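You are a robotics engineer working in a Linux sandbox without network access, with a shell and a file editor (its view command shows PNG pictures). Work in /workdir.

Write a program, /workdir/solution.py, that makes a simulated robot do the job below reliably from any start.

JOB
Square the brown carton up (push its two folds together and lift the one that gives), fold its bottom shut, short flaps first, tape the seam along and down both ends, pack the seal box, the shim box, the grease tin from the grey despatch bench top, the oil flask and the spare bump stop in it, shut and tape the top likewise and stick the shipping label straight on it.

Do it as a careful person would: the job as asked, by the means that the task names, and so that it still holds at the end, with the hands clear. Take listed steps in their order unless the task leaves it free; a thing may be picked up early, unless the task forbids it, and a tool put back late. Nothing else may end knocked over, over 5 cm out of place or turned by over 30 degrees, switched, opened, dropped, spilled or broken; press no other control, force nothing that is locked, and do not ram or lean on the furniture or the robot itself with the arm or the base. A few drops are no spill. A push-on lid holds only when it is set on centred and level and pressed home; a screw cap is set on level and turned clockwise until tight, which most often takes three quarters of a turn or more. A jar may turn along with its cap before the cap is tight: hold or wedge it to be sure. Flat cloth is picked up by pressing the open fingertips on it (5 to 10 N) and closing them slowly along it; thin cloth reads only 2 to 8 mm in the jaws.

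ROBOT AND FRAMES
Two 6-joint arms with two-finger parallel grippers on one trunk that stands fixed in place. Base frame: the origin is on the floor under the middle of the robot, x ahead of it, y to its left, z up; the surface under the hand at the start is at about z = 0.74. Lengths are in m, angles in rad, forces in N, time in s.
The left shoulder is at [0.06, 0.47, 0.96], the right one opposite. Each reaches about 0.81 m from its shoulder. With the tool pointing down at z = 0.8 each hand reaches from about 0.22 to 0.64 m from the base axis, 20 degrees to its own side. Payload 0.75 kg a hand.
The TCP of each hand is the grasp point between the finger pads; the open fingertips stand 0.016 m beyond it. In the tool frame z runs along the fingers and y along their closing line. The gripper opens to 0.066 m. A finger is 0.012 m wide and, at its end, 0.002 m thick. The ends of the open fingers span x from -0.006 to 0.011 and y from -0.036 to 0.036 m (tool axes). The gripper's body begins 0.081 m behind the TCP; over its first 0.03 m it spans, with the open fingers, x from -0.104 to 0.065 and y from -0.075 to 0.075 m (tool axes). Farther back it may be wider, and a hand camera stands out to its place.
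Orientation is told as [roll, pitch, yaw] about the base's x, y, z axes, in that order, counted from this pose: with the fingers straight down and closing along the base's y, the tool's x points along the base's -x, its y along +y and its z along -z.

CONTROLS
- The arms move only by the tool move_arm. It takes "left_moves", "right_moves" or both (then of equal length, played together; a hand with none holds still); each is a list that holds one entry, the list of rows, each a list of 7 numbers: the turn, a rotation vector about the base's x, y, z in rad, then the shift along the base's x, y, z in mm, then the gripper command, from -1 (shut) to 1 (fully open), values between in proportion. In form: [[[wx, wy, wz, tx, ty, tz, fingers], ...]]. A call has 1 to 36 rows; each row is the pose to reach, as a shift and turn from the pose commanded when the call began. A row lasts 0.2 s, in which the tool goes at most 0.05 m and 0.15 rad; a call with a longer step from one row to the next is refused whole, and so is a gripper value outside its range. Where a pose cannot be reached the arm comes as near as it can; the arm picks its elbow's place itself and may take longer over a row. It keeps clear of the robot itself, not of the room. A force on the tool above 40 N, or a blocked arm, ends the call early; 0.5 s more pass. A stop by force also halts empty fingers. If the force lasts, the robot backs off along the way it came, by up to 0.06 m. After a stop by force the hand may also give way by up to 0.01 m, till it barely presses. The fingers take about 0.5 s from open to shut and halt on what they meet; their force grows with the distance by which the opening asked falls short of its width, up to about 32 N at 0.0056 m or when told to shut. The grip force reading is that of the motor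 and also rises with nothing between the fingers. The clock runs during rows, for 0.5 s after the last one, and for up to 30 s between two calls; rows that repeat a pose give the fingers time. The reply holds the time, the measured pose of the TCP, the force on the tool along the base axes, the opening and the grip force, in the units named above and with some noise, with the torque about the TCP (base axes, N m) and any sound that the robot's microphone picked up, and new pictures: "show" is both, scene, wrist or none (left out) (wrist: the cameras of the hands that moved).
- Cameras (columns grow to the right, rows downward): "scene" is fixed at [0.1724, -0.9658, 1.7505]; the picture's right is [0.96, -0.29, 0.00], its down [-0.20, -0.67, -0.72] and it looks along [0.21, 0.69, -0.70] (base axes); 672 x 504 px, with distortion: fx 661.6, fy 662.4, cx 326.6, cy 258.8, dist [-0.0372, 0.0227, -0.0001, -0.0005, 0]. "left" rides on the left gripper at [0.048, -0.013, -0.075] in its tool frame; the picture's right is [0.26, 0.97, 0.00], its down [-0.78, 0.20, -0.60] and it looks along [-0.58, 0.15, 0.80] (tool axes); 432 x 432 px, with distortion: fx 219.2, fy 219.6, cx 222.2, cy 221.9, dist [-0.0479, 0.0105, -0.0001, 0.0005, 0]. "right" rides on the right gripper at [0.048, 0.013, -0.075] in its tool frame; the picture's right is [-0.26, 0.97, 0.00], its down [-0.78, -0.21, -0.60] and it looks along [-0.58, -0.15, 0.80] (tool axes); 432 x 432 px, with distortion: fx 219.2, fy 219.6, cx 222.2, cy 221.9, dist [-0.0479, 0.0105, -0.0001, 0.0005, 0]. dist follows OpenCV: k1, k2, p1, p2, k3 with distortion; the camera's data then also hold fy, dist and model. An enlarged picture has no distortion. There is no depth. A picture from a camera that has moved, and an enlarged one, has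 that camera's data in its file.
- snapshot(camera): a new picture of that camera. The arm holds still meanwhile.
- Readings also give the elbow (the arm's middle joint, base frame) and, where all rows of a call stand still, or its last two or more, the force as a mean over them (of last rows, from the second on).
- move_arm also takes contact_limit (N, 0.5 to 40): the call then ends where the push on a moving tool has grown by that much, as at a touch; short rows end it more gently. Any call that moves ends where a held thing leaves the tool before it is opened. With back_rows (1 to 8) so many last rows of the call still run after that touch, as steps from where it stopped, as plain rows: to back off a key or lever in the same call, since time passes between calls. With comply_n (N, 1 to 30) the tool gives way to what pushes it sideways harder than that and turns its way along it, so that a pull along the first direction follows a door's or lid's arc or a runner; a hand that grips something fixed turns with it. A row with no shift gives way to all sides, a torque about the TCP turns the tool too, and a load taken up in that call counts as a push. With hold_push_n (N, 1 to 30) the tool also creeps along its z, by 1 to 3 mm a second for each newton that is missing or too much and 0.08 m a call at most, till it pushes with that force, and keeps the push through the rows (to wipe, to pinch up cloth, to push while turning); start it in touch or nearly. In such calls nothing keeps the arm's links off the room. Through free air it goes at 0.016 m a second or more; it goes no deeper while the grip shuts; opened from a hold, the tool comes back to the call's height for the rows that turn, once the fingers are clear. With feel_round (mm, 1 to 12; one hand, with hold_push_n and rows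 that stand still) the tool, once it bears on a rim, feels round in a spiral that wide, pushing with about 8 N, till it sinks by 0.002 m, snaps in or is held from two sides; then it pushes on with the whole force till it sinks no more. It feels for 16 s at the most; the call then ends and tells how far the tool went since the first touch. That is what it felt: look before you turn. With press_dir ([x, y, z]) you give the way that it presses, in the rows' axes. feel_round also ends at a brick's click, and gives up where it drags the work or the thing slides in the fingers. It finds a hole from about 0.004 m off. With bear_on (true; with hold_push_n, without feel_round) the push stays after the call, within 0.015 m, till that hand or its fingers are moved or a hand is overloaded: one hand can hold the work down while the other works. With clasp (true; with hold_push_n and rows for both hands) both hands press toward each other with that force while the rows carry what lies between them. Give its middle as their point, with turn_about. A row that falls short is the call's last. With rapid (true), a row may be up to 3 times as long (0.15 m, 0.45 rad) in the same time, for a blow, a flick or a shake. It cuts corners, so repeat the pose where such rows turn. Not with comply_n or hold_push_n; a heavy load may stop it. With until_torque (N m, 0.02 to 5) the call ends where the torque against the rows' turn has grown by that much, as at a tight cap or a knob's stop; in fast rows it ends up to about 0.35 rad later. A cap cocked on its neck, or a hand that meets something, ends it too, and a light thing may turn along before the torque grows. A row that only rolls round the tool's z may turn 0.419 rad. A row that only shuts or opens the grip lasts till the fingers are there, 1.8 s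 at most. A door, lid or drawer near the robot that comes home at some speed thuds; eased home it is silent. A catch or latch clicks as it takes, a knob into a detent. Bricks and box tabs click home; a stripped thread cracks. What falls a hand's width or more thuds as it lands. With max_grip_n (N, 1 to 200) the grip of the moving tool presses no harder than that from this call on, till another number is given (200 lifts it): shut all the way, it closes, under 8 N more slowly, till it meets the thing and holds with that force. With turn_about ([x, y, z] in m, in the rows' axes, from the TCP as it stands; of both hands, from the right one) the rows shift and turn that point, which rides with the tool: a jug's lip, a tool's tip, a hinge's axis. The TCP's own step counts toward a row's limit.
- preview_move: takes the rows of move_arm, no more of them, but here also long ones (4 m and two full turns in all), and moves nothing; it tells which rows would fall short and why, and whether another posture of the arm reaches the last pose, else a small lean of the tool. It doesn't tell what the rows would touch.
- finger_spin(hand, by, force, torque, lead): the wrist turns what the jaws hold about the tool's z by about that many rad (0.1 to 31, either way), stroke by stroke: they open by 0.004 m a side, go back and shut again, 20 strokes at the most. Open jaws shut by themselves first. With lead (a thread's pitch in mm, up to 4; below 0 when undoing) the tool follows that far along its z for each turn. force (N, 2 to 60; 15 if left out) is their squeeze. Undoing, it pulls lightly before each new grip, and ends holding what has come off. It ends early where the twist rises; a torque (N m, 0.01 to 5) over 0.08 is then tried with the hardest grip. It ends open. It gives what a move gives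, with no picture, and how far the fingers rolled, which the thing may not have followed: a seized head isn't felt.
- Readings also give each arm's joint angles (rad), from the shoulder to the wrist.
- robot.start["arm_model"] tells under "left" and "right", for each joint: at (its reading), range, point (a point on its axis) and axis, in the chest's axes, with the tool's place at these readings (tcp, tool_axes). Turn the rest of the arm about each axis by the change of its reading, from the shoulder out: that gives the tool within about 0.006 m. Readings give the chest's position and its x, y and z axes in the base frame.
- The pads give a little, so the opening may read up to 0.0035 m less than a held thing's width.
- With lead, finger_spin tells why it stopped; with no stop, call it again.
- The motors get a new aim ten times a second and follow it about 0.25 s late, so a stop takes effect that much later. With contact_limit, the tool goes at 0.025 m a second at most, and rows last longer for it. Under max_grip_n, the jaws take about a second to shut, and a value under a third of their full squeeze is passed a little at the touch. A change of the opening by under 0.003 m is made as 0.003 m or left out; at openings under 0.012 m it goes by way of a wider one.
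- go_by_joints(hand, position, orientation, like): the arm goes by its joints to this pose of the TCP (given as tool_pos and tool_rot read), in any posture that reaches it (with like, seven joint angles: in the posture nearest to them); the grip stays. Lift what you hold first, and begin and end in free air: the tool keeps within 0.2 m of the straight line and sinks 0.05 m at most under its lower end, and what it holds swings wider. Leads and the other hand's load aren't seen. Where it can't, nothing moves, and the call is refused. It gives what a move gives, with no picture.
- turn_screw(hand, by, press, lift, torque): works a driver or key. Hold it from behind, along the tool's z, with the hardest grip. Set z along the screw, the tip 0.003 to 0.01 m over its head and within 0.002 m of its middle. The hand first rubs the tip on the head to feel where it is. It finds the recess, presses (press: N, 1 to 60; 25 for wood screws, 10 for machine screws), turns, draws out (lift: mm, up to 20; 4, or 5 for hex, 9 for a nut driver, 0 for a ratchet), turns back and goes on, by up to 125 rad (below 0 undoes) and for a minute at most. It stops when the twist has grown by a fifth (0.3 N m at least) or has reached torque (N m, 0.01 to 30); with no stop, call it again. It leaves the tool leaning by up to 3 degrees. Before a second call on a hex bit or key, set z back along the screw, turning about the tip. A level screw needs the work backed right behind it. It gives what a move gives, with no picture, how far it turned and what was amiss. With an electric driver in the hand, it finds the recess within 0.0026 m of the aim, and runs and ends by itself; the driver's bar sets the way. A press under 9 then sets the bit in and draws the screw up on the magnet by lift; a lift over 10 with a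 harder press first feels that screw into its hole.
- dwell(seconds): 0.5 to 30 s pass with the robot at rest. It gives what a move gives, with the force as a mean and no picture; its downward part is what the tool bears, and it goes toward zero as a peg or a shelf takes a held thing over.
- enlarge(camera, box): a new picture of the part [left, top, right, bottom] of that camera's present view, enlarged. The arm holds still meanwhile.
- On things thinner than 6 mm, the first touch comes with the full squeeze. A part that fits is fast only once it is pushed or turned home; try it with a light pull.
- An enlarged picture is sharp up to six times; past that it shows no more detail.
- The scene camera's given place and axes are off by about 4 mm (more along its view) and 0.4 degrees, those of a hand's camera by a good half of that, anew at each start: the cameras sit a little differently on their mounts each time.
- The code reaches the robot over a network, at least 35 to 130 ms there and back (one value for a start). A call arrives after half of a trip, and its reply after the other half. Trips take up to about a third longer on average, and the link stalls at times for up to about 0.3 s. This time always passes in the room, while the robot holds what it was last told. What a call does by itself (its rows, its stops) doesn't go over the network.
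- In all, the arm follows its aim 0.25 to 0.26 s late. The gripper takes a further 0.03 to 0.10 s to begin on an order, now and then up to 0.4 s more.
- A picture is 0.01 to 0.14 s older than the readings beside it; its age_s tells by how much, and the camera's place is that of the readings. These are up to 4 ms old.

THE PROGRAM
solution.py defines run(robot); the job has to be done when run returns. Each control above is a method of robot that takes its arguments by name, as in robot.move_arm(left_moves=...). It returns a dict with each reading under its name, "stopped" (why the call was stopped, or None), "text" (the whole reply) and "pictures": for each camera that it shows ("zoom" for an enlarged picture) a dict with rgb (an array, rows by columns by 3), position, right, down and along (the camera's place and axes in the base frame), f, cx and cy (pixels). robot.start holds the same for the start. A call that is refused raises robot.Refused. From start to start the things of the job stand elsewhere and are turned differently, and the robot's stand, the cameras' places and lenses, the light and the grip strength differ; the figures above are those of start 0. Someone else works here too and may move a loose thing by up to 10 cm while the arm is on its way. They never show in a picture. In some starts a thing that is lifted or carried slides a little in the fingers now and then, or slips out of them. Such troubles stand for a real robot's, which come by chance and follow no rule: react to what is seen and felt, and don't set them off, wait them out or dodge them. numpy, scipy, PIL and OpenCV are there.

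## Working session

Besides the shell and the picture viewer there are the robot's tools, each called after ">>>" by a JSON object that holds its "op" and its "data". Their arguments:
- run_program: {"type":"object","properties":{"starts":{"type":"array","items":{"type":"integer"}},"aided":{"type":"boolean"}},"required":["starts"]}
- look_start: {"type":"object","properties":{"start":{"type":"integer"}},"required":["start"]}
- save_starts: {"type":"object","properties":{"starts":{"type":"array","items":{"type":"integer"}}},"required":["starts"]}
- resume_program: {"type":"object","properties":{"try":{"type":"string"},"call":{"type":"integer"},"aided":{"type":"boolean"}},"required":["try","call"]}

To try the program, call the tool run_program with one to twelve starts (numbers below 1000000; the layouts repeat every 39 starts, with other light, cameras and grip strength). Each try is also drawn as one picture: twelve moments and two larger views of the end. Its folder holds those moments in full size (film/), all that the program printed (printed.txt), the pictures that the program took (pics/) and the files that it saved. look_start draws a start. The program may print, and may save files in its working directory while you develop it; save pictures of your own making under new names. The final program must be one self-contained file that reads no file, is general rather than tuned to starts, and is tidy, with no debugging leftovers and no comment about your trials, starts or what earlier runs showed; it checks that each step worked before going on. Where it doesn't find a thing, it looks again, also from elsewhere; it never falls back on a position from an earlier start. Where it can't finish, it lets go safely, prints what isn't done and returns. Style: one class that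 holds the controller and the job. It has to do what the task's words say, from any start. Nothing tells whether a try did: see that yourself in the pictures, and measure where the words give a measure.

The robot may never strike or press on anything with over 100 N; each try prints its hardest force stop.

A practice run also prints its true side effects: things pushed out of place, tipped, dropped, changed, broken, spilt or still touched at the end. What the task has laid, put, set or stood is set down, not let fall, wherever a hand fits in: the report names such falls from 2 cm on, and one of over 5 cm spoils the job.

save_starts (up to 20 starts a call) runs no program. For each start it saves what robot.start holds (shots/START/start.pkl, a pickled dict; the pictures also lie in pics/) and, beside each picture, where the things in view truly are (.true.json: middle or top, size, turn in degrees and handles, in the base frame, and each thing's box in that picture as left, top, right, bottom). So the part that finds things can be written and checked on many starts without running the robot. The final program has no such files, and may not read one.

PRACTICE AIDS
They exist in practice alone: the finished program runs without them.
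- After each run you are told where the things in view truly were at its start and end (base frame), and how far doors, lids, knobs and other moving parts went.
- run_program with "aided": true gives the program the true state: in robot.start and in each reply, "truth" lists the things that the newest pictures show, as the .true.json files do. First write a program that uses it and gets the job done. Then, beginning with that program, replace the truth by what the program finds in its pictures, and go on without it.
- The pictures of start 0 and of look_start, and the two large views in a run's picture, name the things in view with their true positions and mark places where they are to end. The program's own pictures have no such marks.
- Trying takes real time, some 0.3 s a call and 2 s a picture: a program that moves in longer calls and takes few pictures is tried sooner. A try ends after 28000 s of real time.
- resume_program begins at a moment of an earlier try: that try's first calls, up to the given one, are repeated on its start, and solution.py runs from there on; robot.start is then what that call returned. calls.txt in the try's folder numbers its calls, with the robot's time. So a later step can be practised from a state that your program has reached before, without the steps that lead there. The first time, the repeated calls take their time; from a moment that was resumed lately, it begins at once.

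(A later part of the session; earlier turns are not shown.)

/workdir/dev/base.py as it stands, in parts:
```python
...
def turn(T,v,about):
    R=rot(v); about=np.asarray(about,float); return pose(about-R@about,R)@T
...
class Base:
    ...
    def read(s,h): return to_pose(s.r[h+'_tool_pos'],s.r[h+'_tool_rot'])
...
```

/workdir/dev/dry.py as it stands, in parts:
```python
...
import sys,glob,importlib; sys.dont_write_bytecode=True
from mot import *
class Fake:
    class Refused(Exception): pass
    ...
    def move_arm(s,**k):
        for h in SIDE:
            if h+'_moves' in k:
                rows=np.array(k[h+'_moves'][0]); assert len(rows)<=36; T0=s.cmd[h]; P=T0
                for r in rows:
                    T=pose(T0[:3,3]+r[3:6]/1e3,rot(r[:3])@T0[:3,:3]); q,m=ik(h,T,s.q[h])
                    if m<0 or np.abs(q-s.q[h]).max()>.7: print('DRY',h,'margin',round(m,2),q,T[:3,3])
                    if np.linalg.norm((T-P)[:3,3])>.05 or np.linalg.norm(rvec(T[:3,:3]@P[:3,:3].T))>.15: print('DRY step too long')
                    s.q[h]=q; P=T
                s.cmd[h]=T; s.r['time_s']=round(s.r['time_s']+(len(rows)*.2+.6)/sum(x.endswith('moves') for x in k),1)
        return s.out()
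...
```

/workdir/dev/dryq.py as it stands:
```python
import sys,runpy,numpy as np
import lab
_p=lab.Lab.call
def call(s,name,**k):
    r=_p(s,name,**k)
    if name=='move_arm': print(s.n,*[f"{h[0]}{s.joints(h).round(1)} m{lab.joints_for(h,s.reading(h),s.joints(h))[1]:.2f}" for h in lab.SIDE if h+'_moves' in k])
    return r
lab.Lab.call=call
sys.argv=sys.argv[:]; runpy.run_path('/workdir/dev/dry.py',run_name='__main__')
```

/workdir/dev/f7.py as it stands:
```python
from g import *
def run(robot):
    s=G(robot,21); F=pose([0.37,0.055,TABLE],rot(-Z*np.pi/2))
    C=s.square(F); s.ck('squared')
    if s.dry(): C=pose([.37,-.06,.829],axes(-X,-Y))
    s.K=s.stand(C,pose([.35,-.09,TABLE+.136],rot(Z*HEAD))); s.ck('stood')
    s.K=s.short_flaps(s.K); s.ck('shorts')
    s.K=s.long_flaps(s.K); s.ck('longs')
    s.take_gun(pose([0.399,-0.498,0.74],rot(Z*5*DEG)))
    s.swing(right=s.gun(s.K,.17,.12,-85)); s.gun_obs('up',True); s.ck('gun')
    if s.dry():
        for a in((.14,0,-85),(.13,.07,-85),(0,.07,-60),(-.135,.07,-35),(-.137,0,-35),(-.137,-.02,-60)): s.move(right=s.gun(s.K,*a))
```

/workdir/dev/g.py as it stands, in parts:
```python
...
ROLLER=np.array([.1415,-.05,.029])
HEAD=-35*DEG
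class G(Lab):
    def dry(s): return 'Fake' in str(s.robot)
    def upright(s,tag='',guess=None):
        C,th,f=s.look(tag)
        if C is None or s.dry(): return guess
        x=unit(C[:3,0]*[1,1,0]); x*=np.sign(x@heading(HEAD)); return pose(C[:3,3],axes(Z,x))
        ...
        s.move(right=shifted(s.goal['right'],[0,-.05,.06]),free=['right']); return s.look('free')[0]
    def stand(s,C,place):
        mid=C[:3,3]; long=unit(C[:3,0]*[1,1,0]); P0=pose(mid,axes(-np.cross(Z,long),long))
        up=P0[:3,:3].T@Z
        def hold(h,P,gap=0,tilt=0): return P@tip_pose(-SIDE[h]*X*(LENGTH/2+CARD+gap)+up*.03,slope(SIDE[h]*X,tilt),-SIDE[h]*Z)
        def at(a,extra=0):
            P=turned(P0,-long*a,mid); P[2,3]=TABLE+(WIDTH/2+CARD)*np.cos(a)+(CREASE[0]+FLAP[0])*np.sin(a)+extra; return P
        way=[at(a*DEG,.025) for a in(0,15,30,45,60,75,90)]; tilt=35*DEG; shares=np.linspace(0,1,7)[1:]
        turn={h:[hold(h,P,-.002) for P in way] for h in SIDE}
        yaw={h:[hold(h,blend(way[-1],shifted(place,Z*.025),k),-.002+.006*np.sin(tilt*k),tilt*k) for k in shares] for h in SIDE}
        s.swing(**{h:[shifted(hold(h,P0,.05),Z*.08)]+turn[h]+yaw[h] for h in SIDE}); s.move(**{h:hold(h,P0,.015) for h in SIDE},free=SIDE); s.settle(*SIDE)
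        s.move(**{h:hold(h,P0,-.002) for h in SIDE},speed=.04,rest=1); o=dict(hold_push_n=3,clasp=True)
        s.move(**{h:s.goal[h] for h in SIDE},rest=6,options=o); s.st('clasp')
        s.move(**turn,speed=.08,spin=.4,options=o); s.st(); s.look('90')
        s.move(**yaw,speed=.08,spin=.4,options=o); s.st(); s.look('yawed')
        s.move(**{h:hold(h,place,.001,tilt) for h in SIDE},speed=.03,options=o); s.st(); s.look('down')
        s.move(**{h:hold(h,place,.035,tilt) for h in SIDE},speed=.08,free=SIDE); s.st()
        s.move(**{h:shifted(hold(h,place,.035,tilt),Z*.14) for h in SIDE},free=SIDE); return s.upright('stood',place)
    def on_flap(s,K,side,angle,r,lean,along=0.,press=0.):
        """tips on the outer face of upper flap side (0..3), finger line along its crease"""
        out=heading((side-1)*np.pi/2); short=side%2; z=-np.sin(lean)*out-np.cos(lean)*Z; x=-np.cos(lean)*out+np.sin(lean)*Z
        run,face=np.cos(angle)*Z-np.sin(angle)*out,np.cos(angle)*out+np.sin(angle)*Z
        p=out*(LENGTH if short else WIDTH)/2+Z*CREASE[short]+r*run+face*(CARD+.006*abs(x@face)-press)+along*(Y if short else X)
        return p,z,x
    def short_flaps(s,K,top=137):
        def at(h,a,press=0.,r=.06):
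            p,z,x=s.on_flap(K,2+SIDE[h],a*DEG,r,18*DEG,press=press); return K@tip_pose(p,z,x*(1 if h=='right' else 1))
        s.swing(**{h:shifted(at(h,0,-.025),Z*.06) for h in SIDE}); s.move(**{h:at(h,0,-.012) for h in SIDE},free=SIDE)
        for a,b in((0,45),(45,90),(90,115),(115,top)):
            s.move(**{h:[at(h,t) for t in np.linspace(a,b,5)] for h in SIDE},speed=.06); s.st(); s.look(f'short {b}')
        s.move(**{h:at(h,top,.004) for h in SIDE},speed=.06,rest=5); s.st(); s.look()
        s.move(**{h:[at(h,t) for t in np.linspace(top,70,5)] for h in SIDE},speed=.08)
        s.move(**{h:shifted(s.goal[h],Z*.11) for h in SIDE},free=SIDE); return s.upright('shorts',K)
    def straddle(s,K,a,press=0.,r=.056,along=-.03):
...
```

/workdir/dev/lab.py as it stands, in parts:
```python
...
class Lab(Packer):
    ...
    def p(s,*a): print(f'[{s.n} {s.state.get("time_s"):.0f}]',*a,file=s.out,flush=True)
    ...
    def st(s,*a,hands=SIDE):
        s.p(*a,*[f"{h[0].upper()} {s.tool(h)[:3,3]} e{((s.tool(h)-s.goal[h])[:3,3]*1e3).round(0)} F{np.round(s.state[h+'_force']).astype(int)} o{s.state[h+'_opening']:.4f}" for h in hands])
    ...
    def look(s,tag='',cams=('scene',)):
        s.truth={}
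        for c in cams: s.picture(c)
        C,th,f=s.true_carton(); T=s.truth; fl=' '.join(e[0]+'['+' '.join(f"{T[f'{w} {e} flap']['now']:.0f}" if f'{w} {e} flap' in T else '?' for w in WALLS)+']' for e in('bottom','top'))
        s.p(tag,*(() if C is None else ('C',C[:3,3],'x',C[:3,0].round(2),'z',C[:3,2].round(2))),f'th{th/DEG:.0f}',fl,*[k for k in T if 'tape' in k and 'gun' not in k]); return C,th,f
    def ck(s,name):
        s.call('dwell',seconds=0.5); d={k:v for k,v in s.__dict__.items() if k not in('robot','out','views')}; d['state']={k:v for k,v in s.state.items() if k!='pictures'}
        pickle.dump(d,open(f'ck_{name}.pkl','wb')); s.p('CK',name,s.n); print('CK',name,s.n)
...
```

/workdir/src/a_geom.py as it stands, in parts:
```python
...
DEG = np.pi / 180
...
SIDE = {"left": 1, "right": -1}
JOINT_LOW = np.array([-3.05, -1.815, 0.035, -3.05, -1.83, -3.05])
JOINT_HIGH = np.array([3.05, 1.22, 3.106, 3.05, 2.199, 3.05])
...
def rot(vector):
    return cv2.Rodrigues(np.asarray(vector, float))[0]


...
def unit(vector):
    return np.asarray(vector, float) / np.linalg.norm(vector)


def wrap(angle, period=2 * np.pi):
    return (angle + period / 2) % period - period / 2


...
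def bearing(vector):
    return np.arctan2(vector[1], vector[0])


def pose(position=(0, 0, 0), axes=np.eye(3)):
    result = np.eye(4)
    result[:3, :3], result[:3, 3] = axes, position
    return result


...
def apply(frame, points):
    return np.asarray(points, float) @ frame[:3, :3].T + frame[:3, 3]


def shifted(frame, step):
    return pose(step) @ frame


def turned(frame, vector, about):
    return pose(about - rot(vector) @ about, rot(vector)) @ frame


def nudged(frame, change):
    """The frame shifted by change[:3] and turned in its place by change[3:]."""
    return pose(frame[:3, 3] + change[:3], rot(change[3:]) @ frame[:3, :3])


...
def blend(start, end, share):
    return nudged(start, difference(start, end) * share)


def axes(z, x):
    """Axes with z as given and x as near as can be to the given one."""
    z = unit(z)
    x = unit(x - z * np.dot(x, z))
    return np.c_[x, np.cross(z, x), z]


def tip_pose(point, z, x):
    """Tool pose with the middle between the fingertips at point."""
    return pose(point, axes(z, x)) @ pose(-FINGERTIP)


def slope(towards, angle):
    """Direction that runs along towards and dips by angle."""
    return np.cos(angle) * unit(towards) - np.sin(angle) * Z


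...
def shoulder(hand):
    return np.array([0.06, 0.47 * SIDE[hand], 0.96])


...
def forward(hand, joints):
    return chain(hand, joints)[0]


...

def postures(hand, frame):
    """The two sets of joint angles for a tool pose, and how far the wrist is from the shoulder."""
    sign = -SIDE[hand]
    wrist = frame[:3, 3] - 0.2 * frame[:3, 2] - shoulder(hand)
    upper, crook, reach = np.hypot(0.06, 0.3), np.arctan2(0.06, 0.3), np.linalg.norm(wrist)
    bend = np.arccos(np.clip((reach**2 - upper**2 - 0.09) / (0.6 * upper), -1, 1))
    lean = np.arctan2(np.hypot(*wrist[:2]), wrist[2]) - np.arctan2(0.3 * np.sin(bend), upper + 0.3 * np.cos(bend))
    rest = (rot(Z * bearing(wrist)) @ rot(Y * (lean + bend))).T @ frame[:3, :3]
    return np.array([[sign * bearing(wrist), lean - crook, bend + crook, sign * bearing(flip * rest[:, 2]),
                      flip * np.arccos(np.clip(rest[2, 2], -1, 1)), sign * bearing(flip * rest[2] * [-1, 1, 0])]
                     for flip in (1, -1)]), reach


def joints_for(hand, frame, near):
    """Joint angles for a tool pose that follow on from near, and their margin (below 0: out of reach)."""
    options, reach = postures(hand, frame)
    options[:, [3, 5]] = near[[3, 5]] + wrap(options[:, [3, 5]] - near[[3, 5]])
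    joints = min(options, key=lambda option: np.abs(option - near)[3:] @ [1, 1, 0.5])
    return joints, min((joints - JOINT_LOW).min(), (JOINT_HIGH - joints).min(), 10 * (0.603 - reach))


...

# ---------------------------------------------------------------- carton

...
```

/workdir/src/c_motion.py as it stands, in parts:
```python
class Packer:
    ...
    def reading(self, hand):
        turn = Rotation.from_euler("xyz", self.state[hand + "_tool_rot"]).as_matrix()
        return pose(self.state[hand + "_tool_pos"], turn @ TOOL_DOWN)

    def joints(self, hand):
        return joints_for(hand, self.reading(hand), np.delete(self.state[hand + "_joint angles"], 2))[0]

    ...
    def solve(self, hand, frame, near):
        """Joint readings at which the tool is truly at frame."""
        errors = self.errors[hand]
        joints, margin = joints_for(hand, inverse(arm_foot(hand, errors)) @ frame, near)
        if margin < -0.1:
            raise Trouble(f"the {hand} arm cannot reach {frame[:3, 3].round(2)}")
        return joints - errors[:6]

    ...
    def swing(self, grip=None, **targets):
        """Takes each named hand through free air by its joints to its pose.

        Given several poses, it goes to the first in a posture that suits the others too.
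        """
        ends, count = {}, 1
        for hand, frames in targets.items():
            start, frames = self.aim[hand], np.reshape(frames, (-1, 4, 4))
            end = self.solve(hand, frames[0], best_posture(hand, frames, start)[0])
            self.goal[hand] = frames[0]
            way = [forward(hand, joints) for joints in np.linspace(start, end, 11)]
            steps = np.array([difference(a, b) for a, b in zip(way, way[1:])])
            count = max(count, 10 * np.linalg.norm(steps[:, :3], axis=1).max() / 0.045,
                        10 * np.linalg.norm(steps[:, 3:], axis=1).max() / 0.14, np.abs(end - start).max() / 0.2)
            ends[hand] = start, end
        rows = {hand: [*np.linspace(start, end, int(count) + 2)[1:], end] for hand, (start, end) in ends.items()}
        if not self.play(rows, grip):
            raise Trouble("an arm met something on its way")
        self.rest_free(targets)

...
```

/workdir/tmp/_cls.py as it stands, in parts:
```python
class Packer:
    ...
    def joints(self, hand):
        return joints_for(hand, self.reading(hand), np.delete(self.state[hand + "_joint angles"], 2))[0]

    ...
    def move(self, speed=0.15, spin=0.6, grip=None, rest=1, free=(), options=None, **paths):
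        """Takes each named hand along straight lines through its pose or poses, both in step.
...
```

```bash
cd /workdir; python3 - <<'EOF'
s=open('dev/dry.py').read()
s=s.replace("q,m=ik(h,T,s.q[h])","q,m=lab.joints_for(h,T,s.q[h])").replace("from mot import *","from mot import *\nimport lab")
open('dev/dry.py','w').write(s)
s=open('dev/g.py').read()
s=s.replace("+turn[h]+yaw[h] for h in SIDE}); ","+turn[h]+yaw[h] for h in SIDE}); s.p(s.joints('left'),s.joints('right')); ")
open('dev/g.py','w').write(s)
EOF
cd dev; timeout 100 python3 dryq.py f7 21 2>&1 | sed -n '30,100p' | tr -s ' ' | cut -c1-150 | awk 'NR%2==0 || /CK|DRY|Trouble/' | head -40
```

```text
DRY left margin -0.15 [ 0.417 0.275 2.173 -3.132 0.371 3.198] [0.523 0.265 0.905]
DRY left margin -0.16 [ 0.417 0.289 2.176 -3.205 0.437 3.142] [0.524 0.258 0.908]
DRY left margin -0.22 [ 0.416 0.302 2.179 -3.275 0.502 3.082] [0.525 0.251 0.912]
DRY left margin -0.29 [ 0.416 0.316 2.181 -3.342 0.567 3.019] [0.524 0.242 0.915]
DRY left margin -0.36 [ 0.415 0.329 2.183 -3.408 0.632 2.955] [0.521 0.233 0.919]
DRY left margin -0.42 [ 0.414 0.343 2.185 -3.473 0.696 2.889] [0.517 0.224 0.921]
DRY left margin -0.49 [ 0.413 0.357 2.186 -3.537 0.759 2.822] [0.512 0.214 0.924]
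DRY left margin -0.55 [ 0.412 0.371 2.187 -3.601 0.822 2.755] [0.506 0.204 0.926]
DRY left margin -0.61 [ 0.411 0.384 2.187 -3.665 0.884 2.687] [0.498 0.195 0.929]
DRY left margin -0.68 [ 0.411 0.398 2.188 -3.728 0.946 2.619] [0.488 0.185 0.93 ]
DRY left margin -0.74 [ 0.41 0.412 2.188 -3.792 1.007 2.55 ] [0.478 0.177 0.932]
DRY left margin -0.8 [ 0.41 0.425 2.188 -3.855 1.067 2.481] [0.466 0.168 0.933]
DRY left margin -0.87 [ 0.41 0.438 2.188 -3.918 1.127 2.412] [0.453 0.161 0.934]
DRY left margin -0.93 [ 0.41 0.452 2.187 -3.981 1.187 2.343] [0.44 0.154 0.935]
DRY left margin -0.99 [ 0.411 0.465 2.187 -4.043 1.246 2.273] [0.425 0.149 0.936]
DRY left margin -1.06 [ 0.412 0.477 2.187 -4.106 1.305 2.204] [0.41 0.144 0.936]
DRY left margin -1.12 [ 0.413 0.49 2.187 -4.168 1.363 2.134] [0.394 0.141 0.937]
DRY left margin -1.18 [ 0.414 0.503 2.187 -4.23 1.422 2.064] [0.378 0.139 0.938]
DRY left margin -1.24 [ 0.415 0.515 2.187 -4.291 1.48 1.994] [0.361 0.139 0.938]
39 l[ 0.4 0.5 2.2 -4.3 1.5 2. ] m-1.24 r[ 0.1 0.5 2.2 1.6 1.6 -1.1] m0.63
DRY left margin -1.24 [ 0.415 0.515 2.187 -4.291 1.48 1.994] [0.361 0.139 0.938]
40 l[ 0.4 0.5 2.2 -4.3 1.5 2. ] m-1.24 r[ 0.1 0.5 2.2 1.6 1.6 -1.1] m0.63
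 File "/workdir/dev/dryq.py", line 9, in <module>
 ~~~~~~~~~~~~~~^^^^^^^^^^^^^^^^^^^^^^^^^^^^^^^^^^^^^^^^^^^
 File "<frozen runpy>", line 98, in _run_module_code
 File "/workdir/dev/dry.py", line 33, in <module>
 ~~~~~~~~~~~~~~~~~~~~~~~~~~~~~~~~~~~~~~~~^^^
 s.K=s.stand(C,pose([.35,-.09,TABLE+.136],rot(Z*HEAD))); s.ck('stood')
 File "/workdir/dev/g.py", line 49, in stand
 ~~~~~~^^^^^^^^^^^^^^^^^^^^^^^^^^^^^^^^^^^^^^^^^^^^^^^
 joints = self.solve(hand, blend(route[leg], route[leg + 1], mark - leg), joints)
 raise Trouble(f"the {hand} arm cannot reach {frame[:3, 3].round(2)}")
lab.Trouble: the left arm cannot reach [0.36 0.12 0.92]
```

```bash
cd /workdir; python3 - <<'EOF'
s=open('src/a_geom.py').read()
a=s.index('def postures(hand'); b=s.index('# ---------------------------------------------------------------- carton')
s=s[:a]+'''def joints_for(hand, frame, near=np.zeros(6)):
    """Joint angles for a tool pose that follow on from near, and their margin (below 0: out of reach).

    The wrist is always bent the same way, so that it never has to pass through straight.
    """
    sign = -SIDE[hand]
    wrist = frame[:3, 3] - 0.2 * frame[:3, 2] - shoulder(hand)
    upper, crook, reach = np.hypot(0.06, 0.3), np.arctan2(0.06, 0.3), np.linalg.norm(wrist)
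    bend = np.arccos(np.clip((reach**2 - upper**2 - 0.09) / (0.6 * upper), -1, 1))
    lean = np.arctan2(np.hypot(*wrist[:2]), wrist[2]) - np.arctan2(0.3 * np.sin(bend), upper + 0.3 * np.cos(bend))
    rest = (rot(Z * bearing(wrist)) @ rot(Y * (lean + bend))).T @ frame[:3, :3]
    joints = np.array([sign * bearing(wrist), lean - crook, bend + crook, sign * bearing(rest[:, 2]),
                       np.arccos(np.clip(rest[2, 2], -1, 1)), sign * bearing(rest[2] * [-1, 1, 0])])
    joints[[3, 5]] = near[[3, 5]] + wrap(joints[[3, 5]] - near[[3, 5]])
    return joints, min((joints - JOINT_LOW).min(), (JOINT_HIGH - joints).min(), 10 * (0.603 - reach))


def room(hand, frames):
    """The arm's least margin on a way through these poses."""
    joints, least = joints_for(hand, frames[0])
    for start, end in zip(frames, frames[1:]):
        for share in (0.25, 0.5, 0.75, 1):
            joints, margin = joints_for(hand, blend(start, end, share), joints)
            least = min(least, margin)
    return least


'''+s[b:]
s=s.replace("JOINT_LOW = np.array([-3.05, -1.815, 0.035, -3.05, -1.83, -3.05])","JOINT_LOW = np.array([-3.05, -1.815, 0.035, -3.05, 0.2, -3.05])")
open('src/a_geom.py','w').write(s)
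s=open('src/c_motion.py').read()
a=s.index('        """Takes each named hand through free air by its joints'); b=s.index("            way = [forward(hand, joints)")
s=s[:a]+'''        """Takes each named hand through free air by its joints to its pose."""
        ends, count = {}, 1
        self.goal.update(targets)
        for hand, frame in targets.items():
            start, end = self.aim[hand], self.solve(hand, frame, np.zeros(6))
'''+s[b:]
s=s.replace('''joints_for(hand, self.reading(hand), np.delete(self.state[hand + "_joint angles"], 2))[0]''','''joints_for(hand, self.reading(hand))[0]''')
open('src/c_motion.py','w').write(s)
s=open('dev/g.py').read()
s=s.replace("+up*.03,slope(SIDE[h]*X,tilt),-SIDE[h]*Z)","+up*.02+Z*.028,slope(SIDE[h]*X,tilt),Z)")
s=s.replace("tilt=35*DEG; shares","tilt=56*DEG; shares")
s=s.replace("yaw={h:[hold(h,blend(way[-1],shifted(place,Z*.025),k),-.002+.006*np.sin(tilt*k),tilt*k) for k in shares] for h in SIDE}",
"yaw={h:[hold(h,way[-1],-.002+.006*np.sin(tilt*k),tilt*k) for k in shares]+[hold(h,blend(way[-1],shifted(place,Z*.025),k),.003,tilt) for k in shares] for h in SIDE}")
s=s.replace("s.swing(**{h:[shifted(hold(h,P0,.05),Z*.08)]+turn[h]+yaw[h] for h in SIDE}); s.p(s.joints('left'),s.joints('right')); ","s.swing(**{h:shifted(hold(h,P0,.05),Z*.08) for h in SIDE}); ").replace("hold(h,place,.001,tilt)","hold(h,place,.003,tilt)")
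open('dev/g.py','w').write(s)
EOF
cd dev; timeout 100 python3 dryq.py f7 21 2>&1 | sed -n '30,100p' | tr -s ' ' | cut -c1-150 | awk 'NR%2==0 || /CK|DRY|Trouble/' | head -40
```

```text
45 l[0.5 0.6 2. 2.1 1.3 0.5] m0.64 r[0.2 0.5 2.1 1.8 1.5 0.5] m0.69
 File "/workdir/dev/dryq.py", line 9, in <module>
 ~~~~~~~~~~~~~~^^^^^^^^^^^^^^^^^^^^^^^^^^^^^^^^^^^^^^^^^^^
 File "<frozen runpy>", line 98, in _run_module_code
 File "/workdir/dev/dry.py", line 33, in <module>
 ~~~~~~~~~~~~~~~~~~~~~~~~~~~~~~~~~~~~~~~~^^^
 s.K=s.stand(C,pose([.35,-.09,TABLE+.136],rot(Z*HEAD))); s.ck('stood')
 File "/workdir/dev/g.py", line 53, in stand
 ~~~~~~^^^^^^^^^^^^^^^^^^^^^^^^^^^^^^^^^^^
 joints = self.solve(hand, blend(route[leg], route[leg + 1], mark - leg), joints)
 raise Trouble(f"the {hand} arm cannot reach {frame[:3, 3].round(2)}")
lab.Trouble: the left arm cannot reach [0.3 0.05 0.94]
```

```bash
cd /workdir/dev; cat > /tmp/t.py <<'EOF'
import sys; sys.path.insert(0,'/workdir/dev')
from g import *
for tilt in(56,65):
  for hd in(-90,-75,-60,-45,-35):
    P=pose([.36,-.08,.9],rot(Z*hd*DEG))
    print(tilt,hd,*[f"{j.round(2)} {m:.2f}" for h in SIDE for j,m in[joints_for(h,P@tip_pose(-SIDE[h]*X*.125+Z*.028,slope(SIDE[h]*X,tilt*DEG),Z))]])
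EOF
python3 /tmp/t.py
```

```text
56 -90 [0.79 0.32 1.66 0.58 0.8  2.02] 0.60 [0.44 0.04 2.06 0.7  0.9  1.6 ] 0.70
56 -75 [0.92 0.21 1.82 0.39 0.58 2.48] 0.38 [0.39 0.22 1.81 0.66 1.12 1.4 ] 0.92
56 -60 [ 1.09  0.18  1.87 -0.05  0.5  -3.07] -0.02 [0.39 0.42 1.5  0.6  1.35 1.26] 0.80
56 -45 [ 1.25  0.23  1.8  -0.45  0.62 -2.37] 0.42 [0.42 0.64 1.13 0.55 1.6  1.16] 0.58
56 -35 [ 1.34  0.3   1.7  -0.57  0.76 -2.08] 0.56 [0.46 0.83 0.79 0.53 1.8  1.12] 0.24
65 -90 [0.84 0.36 1.53 0.36 0.94 2.24] 0.74 [0.52 0.06 1.98 0.47 0.94 1.84] 0.74
65 -75 [0.95 0.27 1.68 0.21 0.79 2.66] 0.39 [0.47 0.22 1.76 0.48 1.12 1.57] 0.92
65 -60 [ 1.08  0.24  1.72 -0.02  0.75 -3.09] -0.04 [0.46 0.39 1.49 0.45 1.32 1.38] 0.83
65 -45 [ 1.22  0.28  1.66 -0.25  0.82 -2.57] 0.48 [0.48 0.59 1.16 0.41 1.54 1.22] 0.63
65 -35 [ 1.29  0.35  1.56 -0.34  0.92 -2.29] 0.72 [0.5  0.75 0.88 0.39 1.71 1.13] 0.32
```

```bash
cd /workdir; python3 - <<'EOF'
s=open('dev/g.py').read()
a=s.index("    def stand(s"); b=s.index("    def on_flap")
s=s[:a]+'''    def clasp(s,hold,way,force=3,tag=''):
        """hold(hand,carton pose,gap); way: the carton's poses"""
        o=dict(hold_push_n=force,clasp=True)
        s.swing(**{h:shifted(hold(h,way[0],.04),Z*.08) for h in SIDE}); s.move(**{h:hold(h,way[0],.012) for h in SIDE},free=SIDE)
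        s.move(**{h:hold(h,way[0],-.002) for h in SIDE},speed=.04,rest=0); s.move(**{h:s.goal[h] for h in SIDE},rest=6,options=o); s.st('clasp')
        s.move(**{h:[hold(h,P,-.002) for P in way[1:-1]] for h in SIDE},speed=.1,spin=.5,rest=0,options=o); s.st(); s.look(tag)
        s.move(**{h:hold(h,way[-1],-.002) for h in SIDE},speed=.03,options=o); s.st(); s.look('down')
        s.move(**{h:hold(h,way[-1],.035) for h in SIDE},speed=.08,free=SIDE); s.st()
        s.move(**{h:shifted(hold(h,way[-1],.04),Z*.12) for h in SIDE},free=SIDE); return s.upright(tag,way[-1])
    def stand(s,C):
        mid=C[:3,3]; long=unit(C[:3,0]*[1,1,0]); P0=pose(mid,axes(-np.cross(Z,long),long)); up=P0[:3,:3].T@Z
        def hold(h,P,gap): return P@tip_pose(-SIDE[h]*X*(LENGTH/2+CARD+gap)+up*.028+Z*.02,SIDE[h]*X,Z)
        def at(a,extra=0):
            P=turned(P0,-long*a,mid); P[2,3]=TABLE+(WIDTH/2+CARD)*np.cos(a)+(CREASE[0]+FLAP[0])*np.sin(a)+extra; return P
        return s.clasp(hold,[P0]+[at(a*DEG,.02) for a in(0,15,30,45,60,75,90)]+[at(90*DEG,-.001)],tag='stood')
    def carry(s,K,place,tilt=56*DEG):
        def hold(h,P,gap): return P@tip_pose(-SIDE[h]*X*(LENGTH/2+CARD+gap+.006*np.sin(tilt))+Z*.025,slope(SIDE[h]*X,tilt),-Z)
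        return s.clasp(hold,[K]+[shifted(blend(K,place,k),Z*.015) for k in np.linspace(0,1,7)]+[shifted(place,-Z*.001)],tag='carried')
'''+s[b:]
open('dev/g.py','w').write(s)
s=open('dev/f7.py').read()
s=s.replace("s.K=s.stand(C,pose([.35,-.09,TABLE+.136],rot(Z*HEAD))); s.ck('stood')","s.K=s.stand(C); s.ck('stood'); s.K=s.carry(s.K,pose([.35,-.09,TABLE+.136],rot(Z*HEAD))); s.ck('placed')")
open('dev/f7.py','w').write(s)
EOF
cd dev; timeout 100 python3 dryq.py f7 21 2>&1 | sed -n '36,100p' | tr -s ' ' | cut -c1-150 | awk 'NR%3==0 || /CK|DRY|Trouble/' | head -40
```

```text
55 l[ 1.4 0.3 1.7 -0.5 0.7 1.1] m0.50 r[ 0.4 0.8 0.9 0.5 1.8 -2.1] m0.38
Traceback (most recent call last):
 File "/workdir/tmp/_cls.py", line 38, in solve
 raise Trouble(f"the {hand} arm cannot reach {frame[:3, 3].round(2)}")
lab.Trouble: the right arm cannot reach [ 0.49 -0.19 1.03]
```

```bash
cd /workdir; python3 - <<'EOF'
s=open('src/a_geom.py').read()
s=s.replace('''def room(hand''','''def leaned(hand, frame, reach=0.59):
    """The pose, leaned about its TCP towards the shoulder as far as the arm's length asks."""
    for _ in range(45):
        if np.linalg.norm(apply(frame, -0.2 * Z) - shoulder(hand)) <= reach:
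            break
        frame = nudged(frame, np.r_[0, 0, 0, 2 * DEG * unit(np.cross(shoulder(hand) - frame[:3, 3], frame[:3, 2]))])
    return frame


def room(hand''')
open('src/a_geom.py','w').write(s)
s=open('dev/g.py').read()
s=s.replace("shifted(hold(h,way[-1],.04),Z*.12)","leaned(h,shifted(hold(h,way[-1],.04),Z*.12))").replace("shifted(hold(h,way[0],.04),Z*.08)","leaned(h,shifted(hold(h,way[0],.04),Z*.08))").replace("hold(h,way[-1],.035)","hold(h,way[-1],.025)")
s=s.replace("HEAD=-35","HEAD=-38").replace("shifted(at(h,0,-.025),Z*.06)","leaned(h,shifted(at(h,0,-.025),Z*.06))").replace("s.move(**{h:shifted(s.goal[h],Z*.11) for h in SIDE},free=SIDE)","s.move(**{h:leaned(h,shifted(s.goal[h],Z*.11)) for h in SIDE},free=SIDE)")
open('dev/g.py','w').write(s)
EOF
sed -i 's/\[.35,-.09,/[.345,-.095,/' dev/f7.py; sed -i 's/^    importlib.import_module(sys.argv\[1\]).run(f); print.*/    try: importlib.import_module(sys.argv[1]).run(f); print("dry ok",f.r["time_s"])\n    except lab.Trouble as e:\n        import traceback; print("Trouble",e,[(x.name,x.lineno) for x in traceback.extract_tb(e.__traceback__)[1:-2]])/' dev/dry.py
cd dev; timeout 100 python3 dryq.py f7 21 2>&1 | sed -n '42,100p' | tr -s ' ' | cut -c1-150 | awk 'NR%2==0 || /CK|DRY|Trouble/' | head -40
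```

```text
CK placed 62
63 l[ 1.3 0.2 1.4 -0.2 1.2 -2.4] m0.60 r[0.5 0.6 0.8 0.3 1.9 1.2] m0.21
65 l[ 1.2 0.5 1.2 -0.1 1.2 -2.5] m0.53 r[0.6 0.5 1.2 0.3 1.6 1.3] m0.59
69 l[ 1.2 0.6 1.2 -0.2 1. -2.5] m0.54 r[0.6 0.5 1.3 0.3 1.4 1.2] m0.70
73 l[ 1.2 0.5 1.3 -0.2 1. -2.5] m0.58 r[0.6 0.6 1.3 0.3 1.4 1.2] m0.66
76 l[ 1.2 0.5 0.8 -0.1 1.5 -2.6] m0.20 r[0.6 0.5 0.8 0.3 1.9 1.4] m0.28
CK shorts 78
79 l[ 1.1 0.3 1.2 -0.2 1.1 0.5] m0.66 r[ 0.8 -0.6 2.4 0.1 0.5 -0.2] m0.27
81 l[ 1.2 0.5 1.2 -0.2 1. 0.6] m0.65 r[ 0.8 -0.2 2.3 0.4 0.2 -0.4] m0.01
DRY right margin -0.01 [ 0.825 -0.202 2.292 0.385 0.189 -0.417] [ 0.329 -0.157 0.989]
DRY right margin -0.03 [ 0.827 -0.166 2.28 0.429 0.166 -0.46 ] [ 0.334 -0.152 0.983]
DRY right margin -0.06 [ 0.829 -0.135 2.272 0.493 0.144 -0.524] [ 0.338 -0.147 0.977]
DRY right margin -0.06 [ 0.829 -0.135 2.272 0.493 0.144 -0.524] [ 0.338 -0.147 0.977]
Trouble the right arm cannot reach [ 0.34 -0.15 0.96] [('run', 8), ('long_flaps', 81)]
```

```bash
cd /workdir; ls; ls dev src runs | head -100
```

```text
dev
mk.sh
pics
res.sh
runs
shots
solution.py
src
start0
tmp
tools_montage.py
dev:
base.py
cal.pkl
cart.py
dry.py
dryq.py
e1.py
e10.py
e11.py
e12.py
e2.py
e3.py
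e4.py
e5.py
e6.py
e7.py
e8.py
e9.py
f1.py
f2.py
f3.py
f4.py
f5.py
f6.py
f7.py
g.py
lab.py
m.py
mot.py
off.py
plot.py

runs:
002_start1
004_start0
005_start0
006_start0
006_start21
007_start21
008_start21
009_start21
010_start21
011_start21
012_start21
013_start21
014_start21
015_start21
016_start21
017_start21
018_start21
019_start21
020_start21
021_start21
021_start4
022_start21
023_start21
024_start21
025_start21
026_start21
027_start21
028_start21
028_start5
029_start21

src:
a_geom.py
b_vision.py
c_motion.py
```

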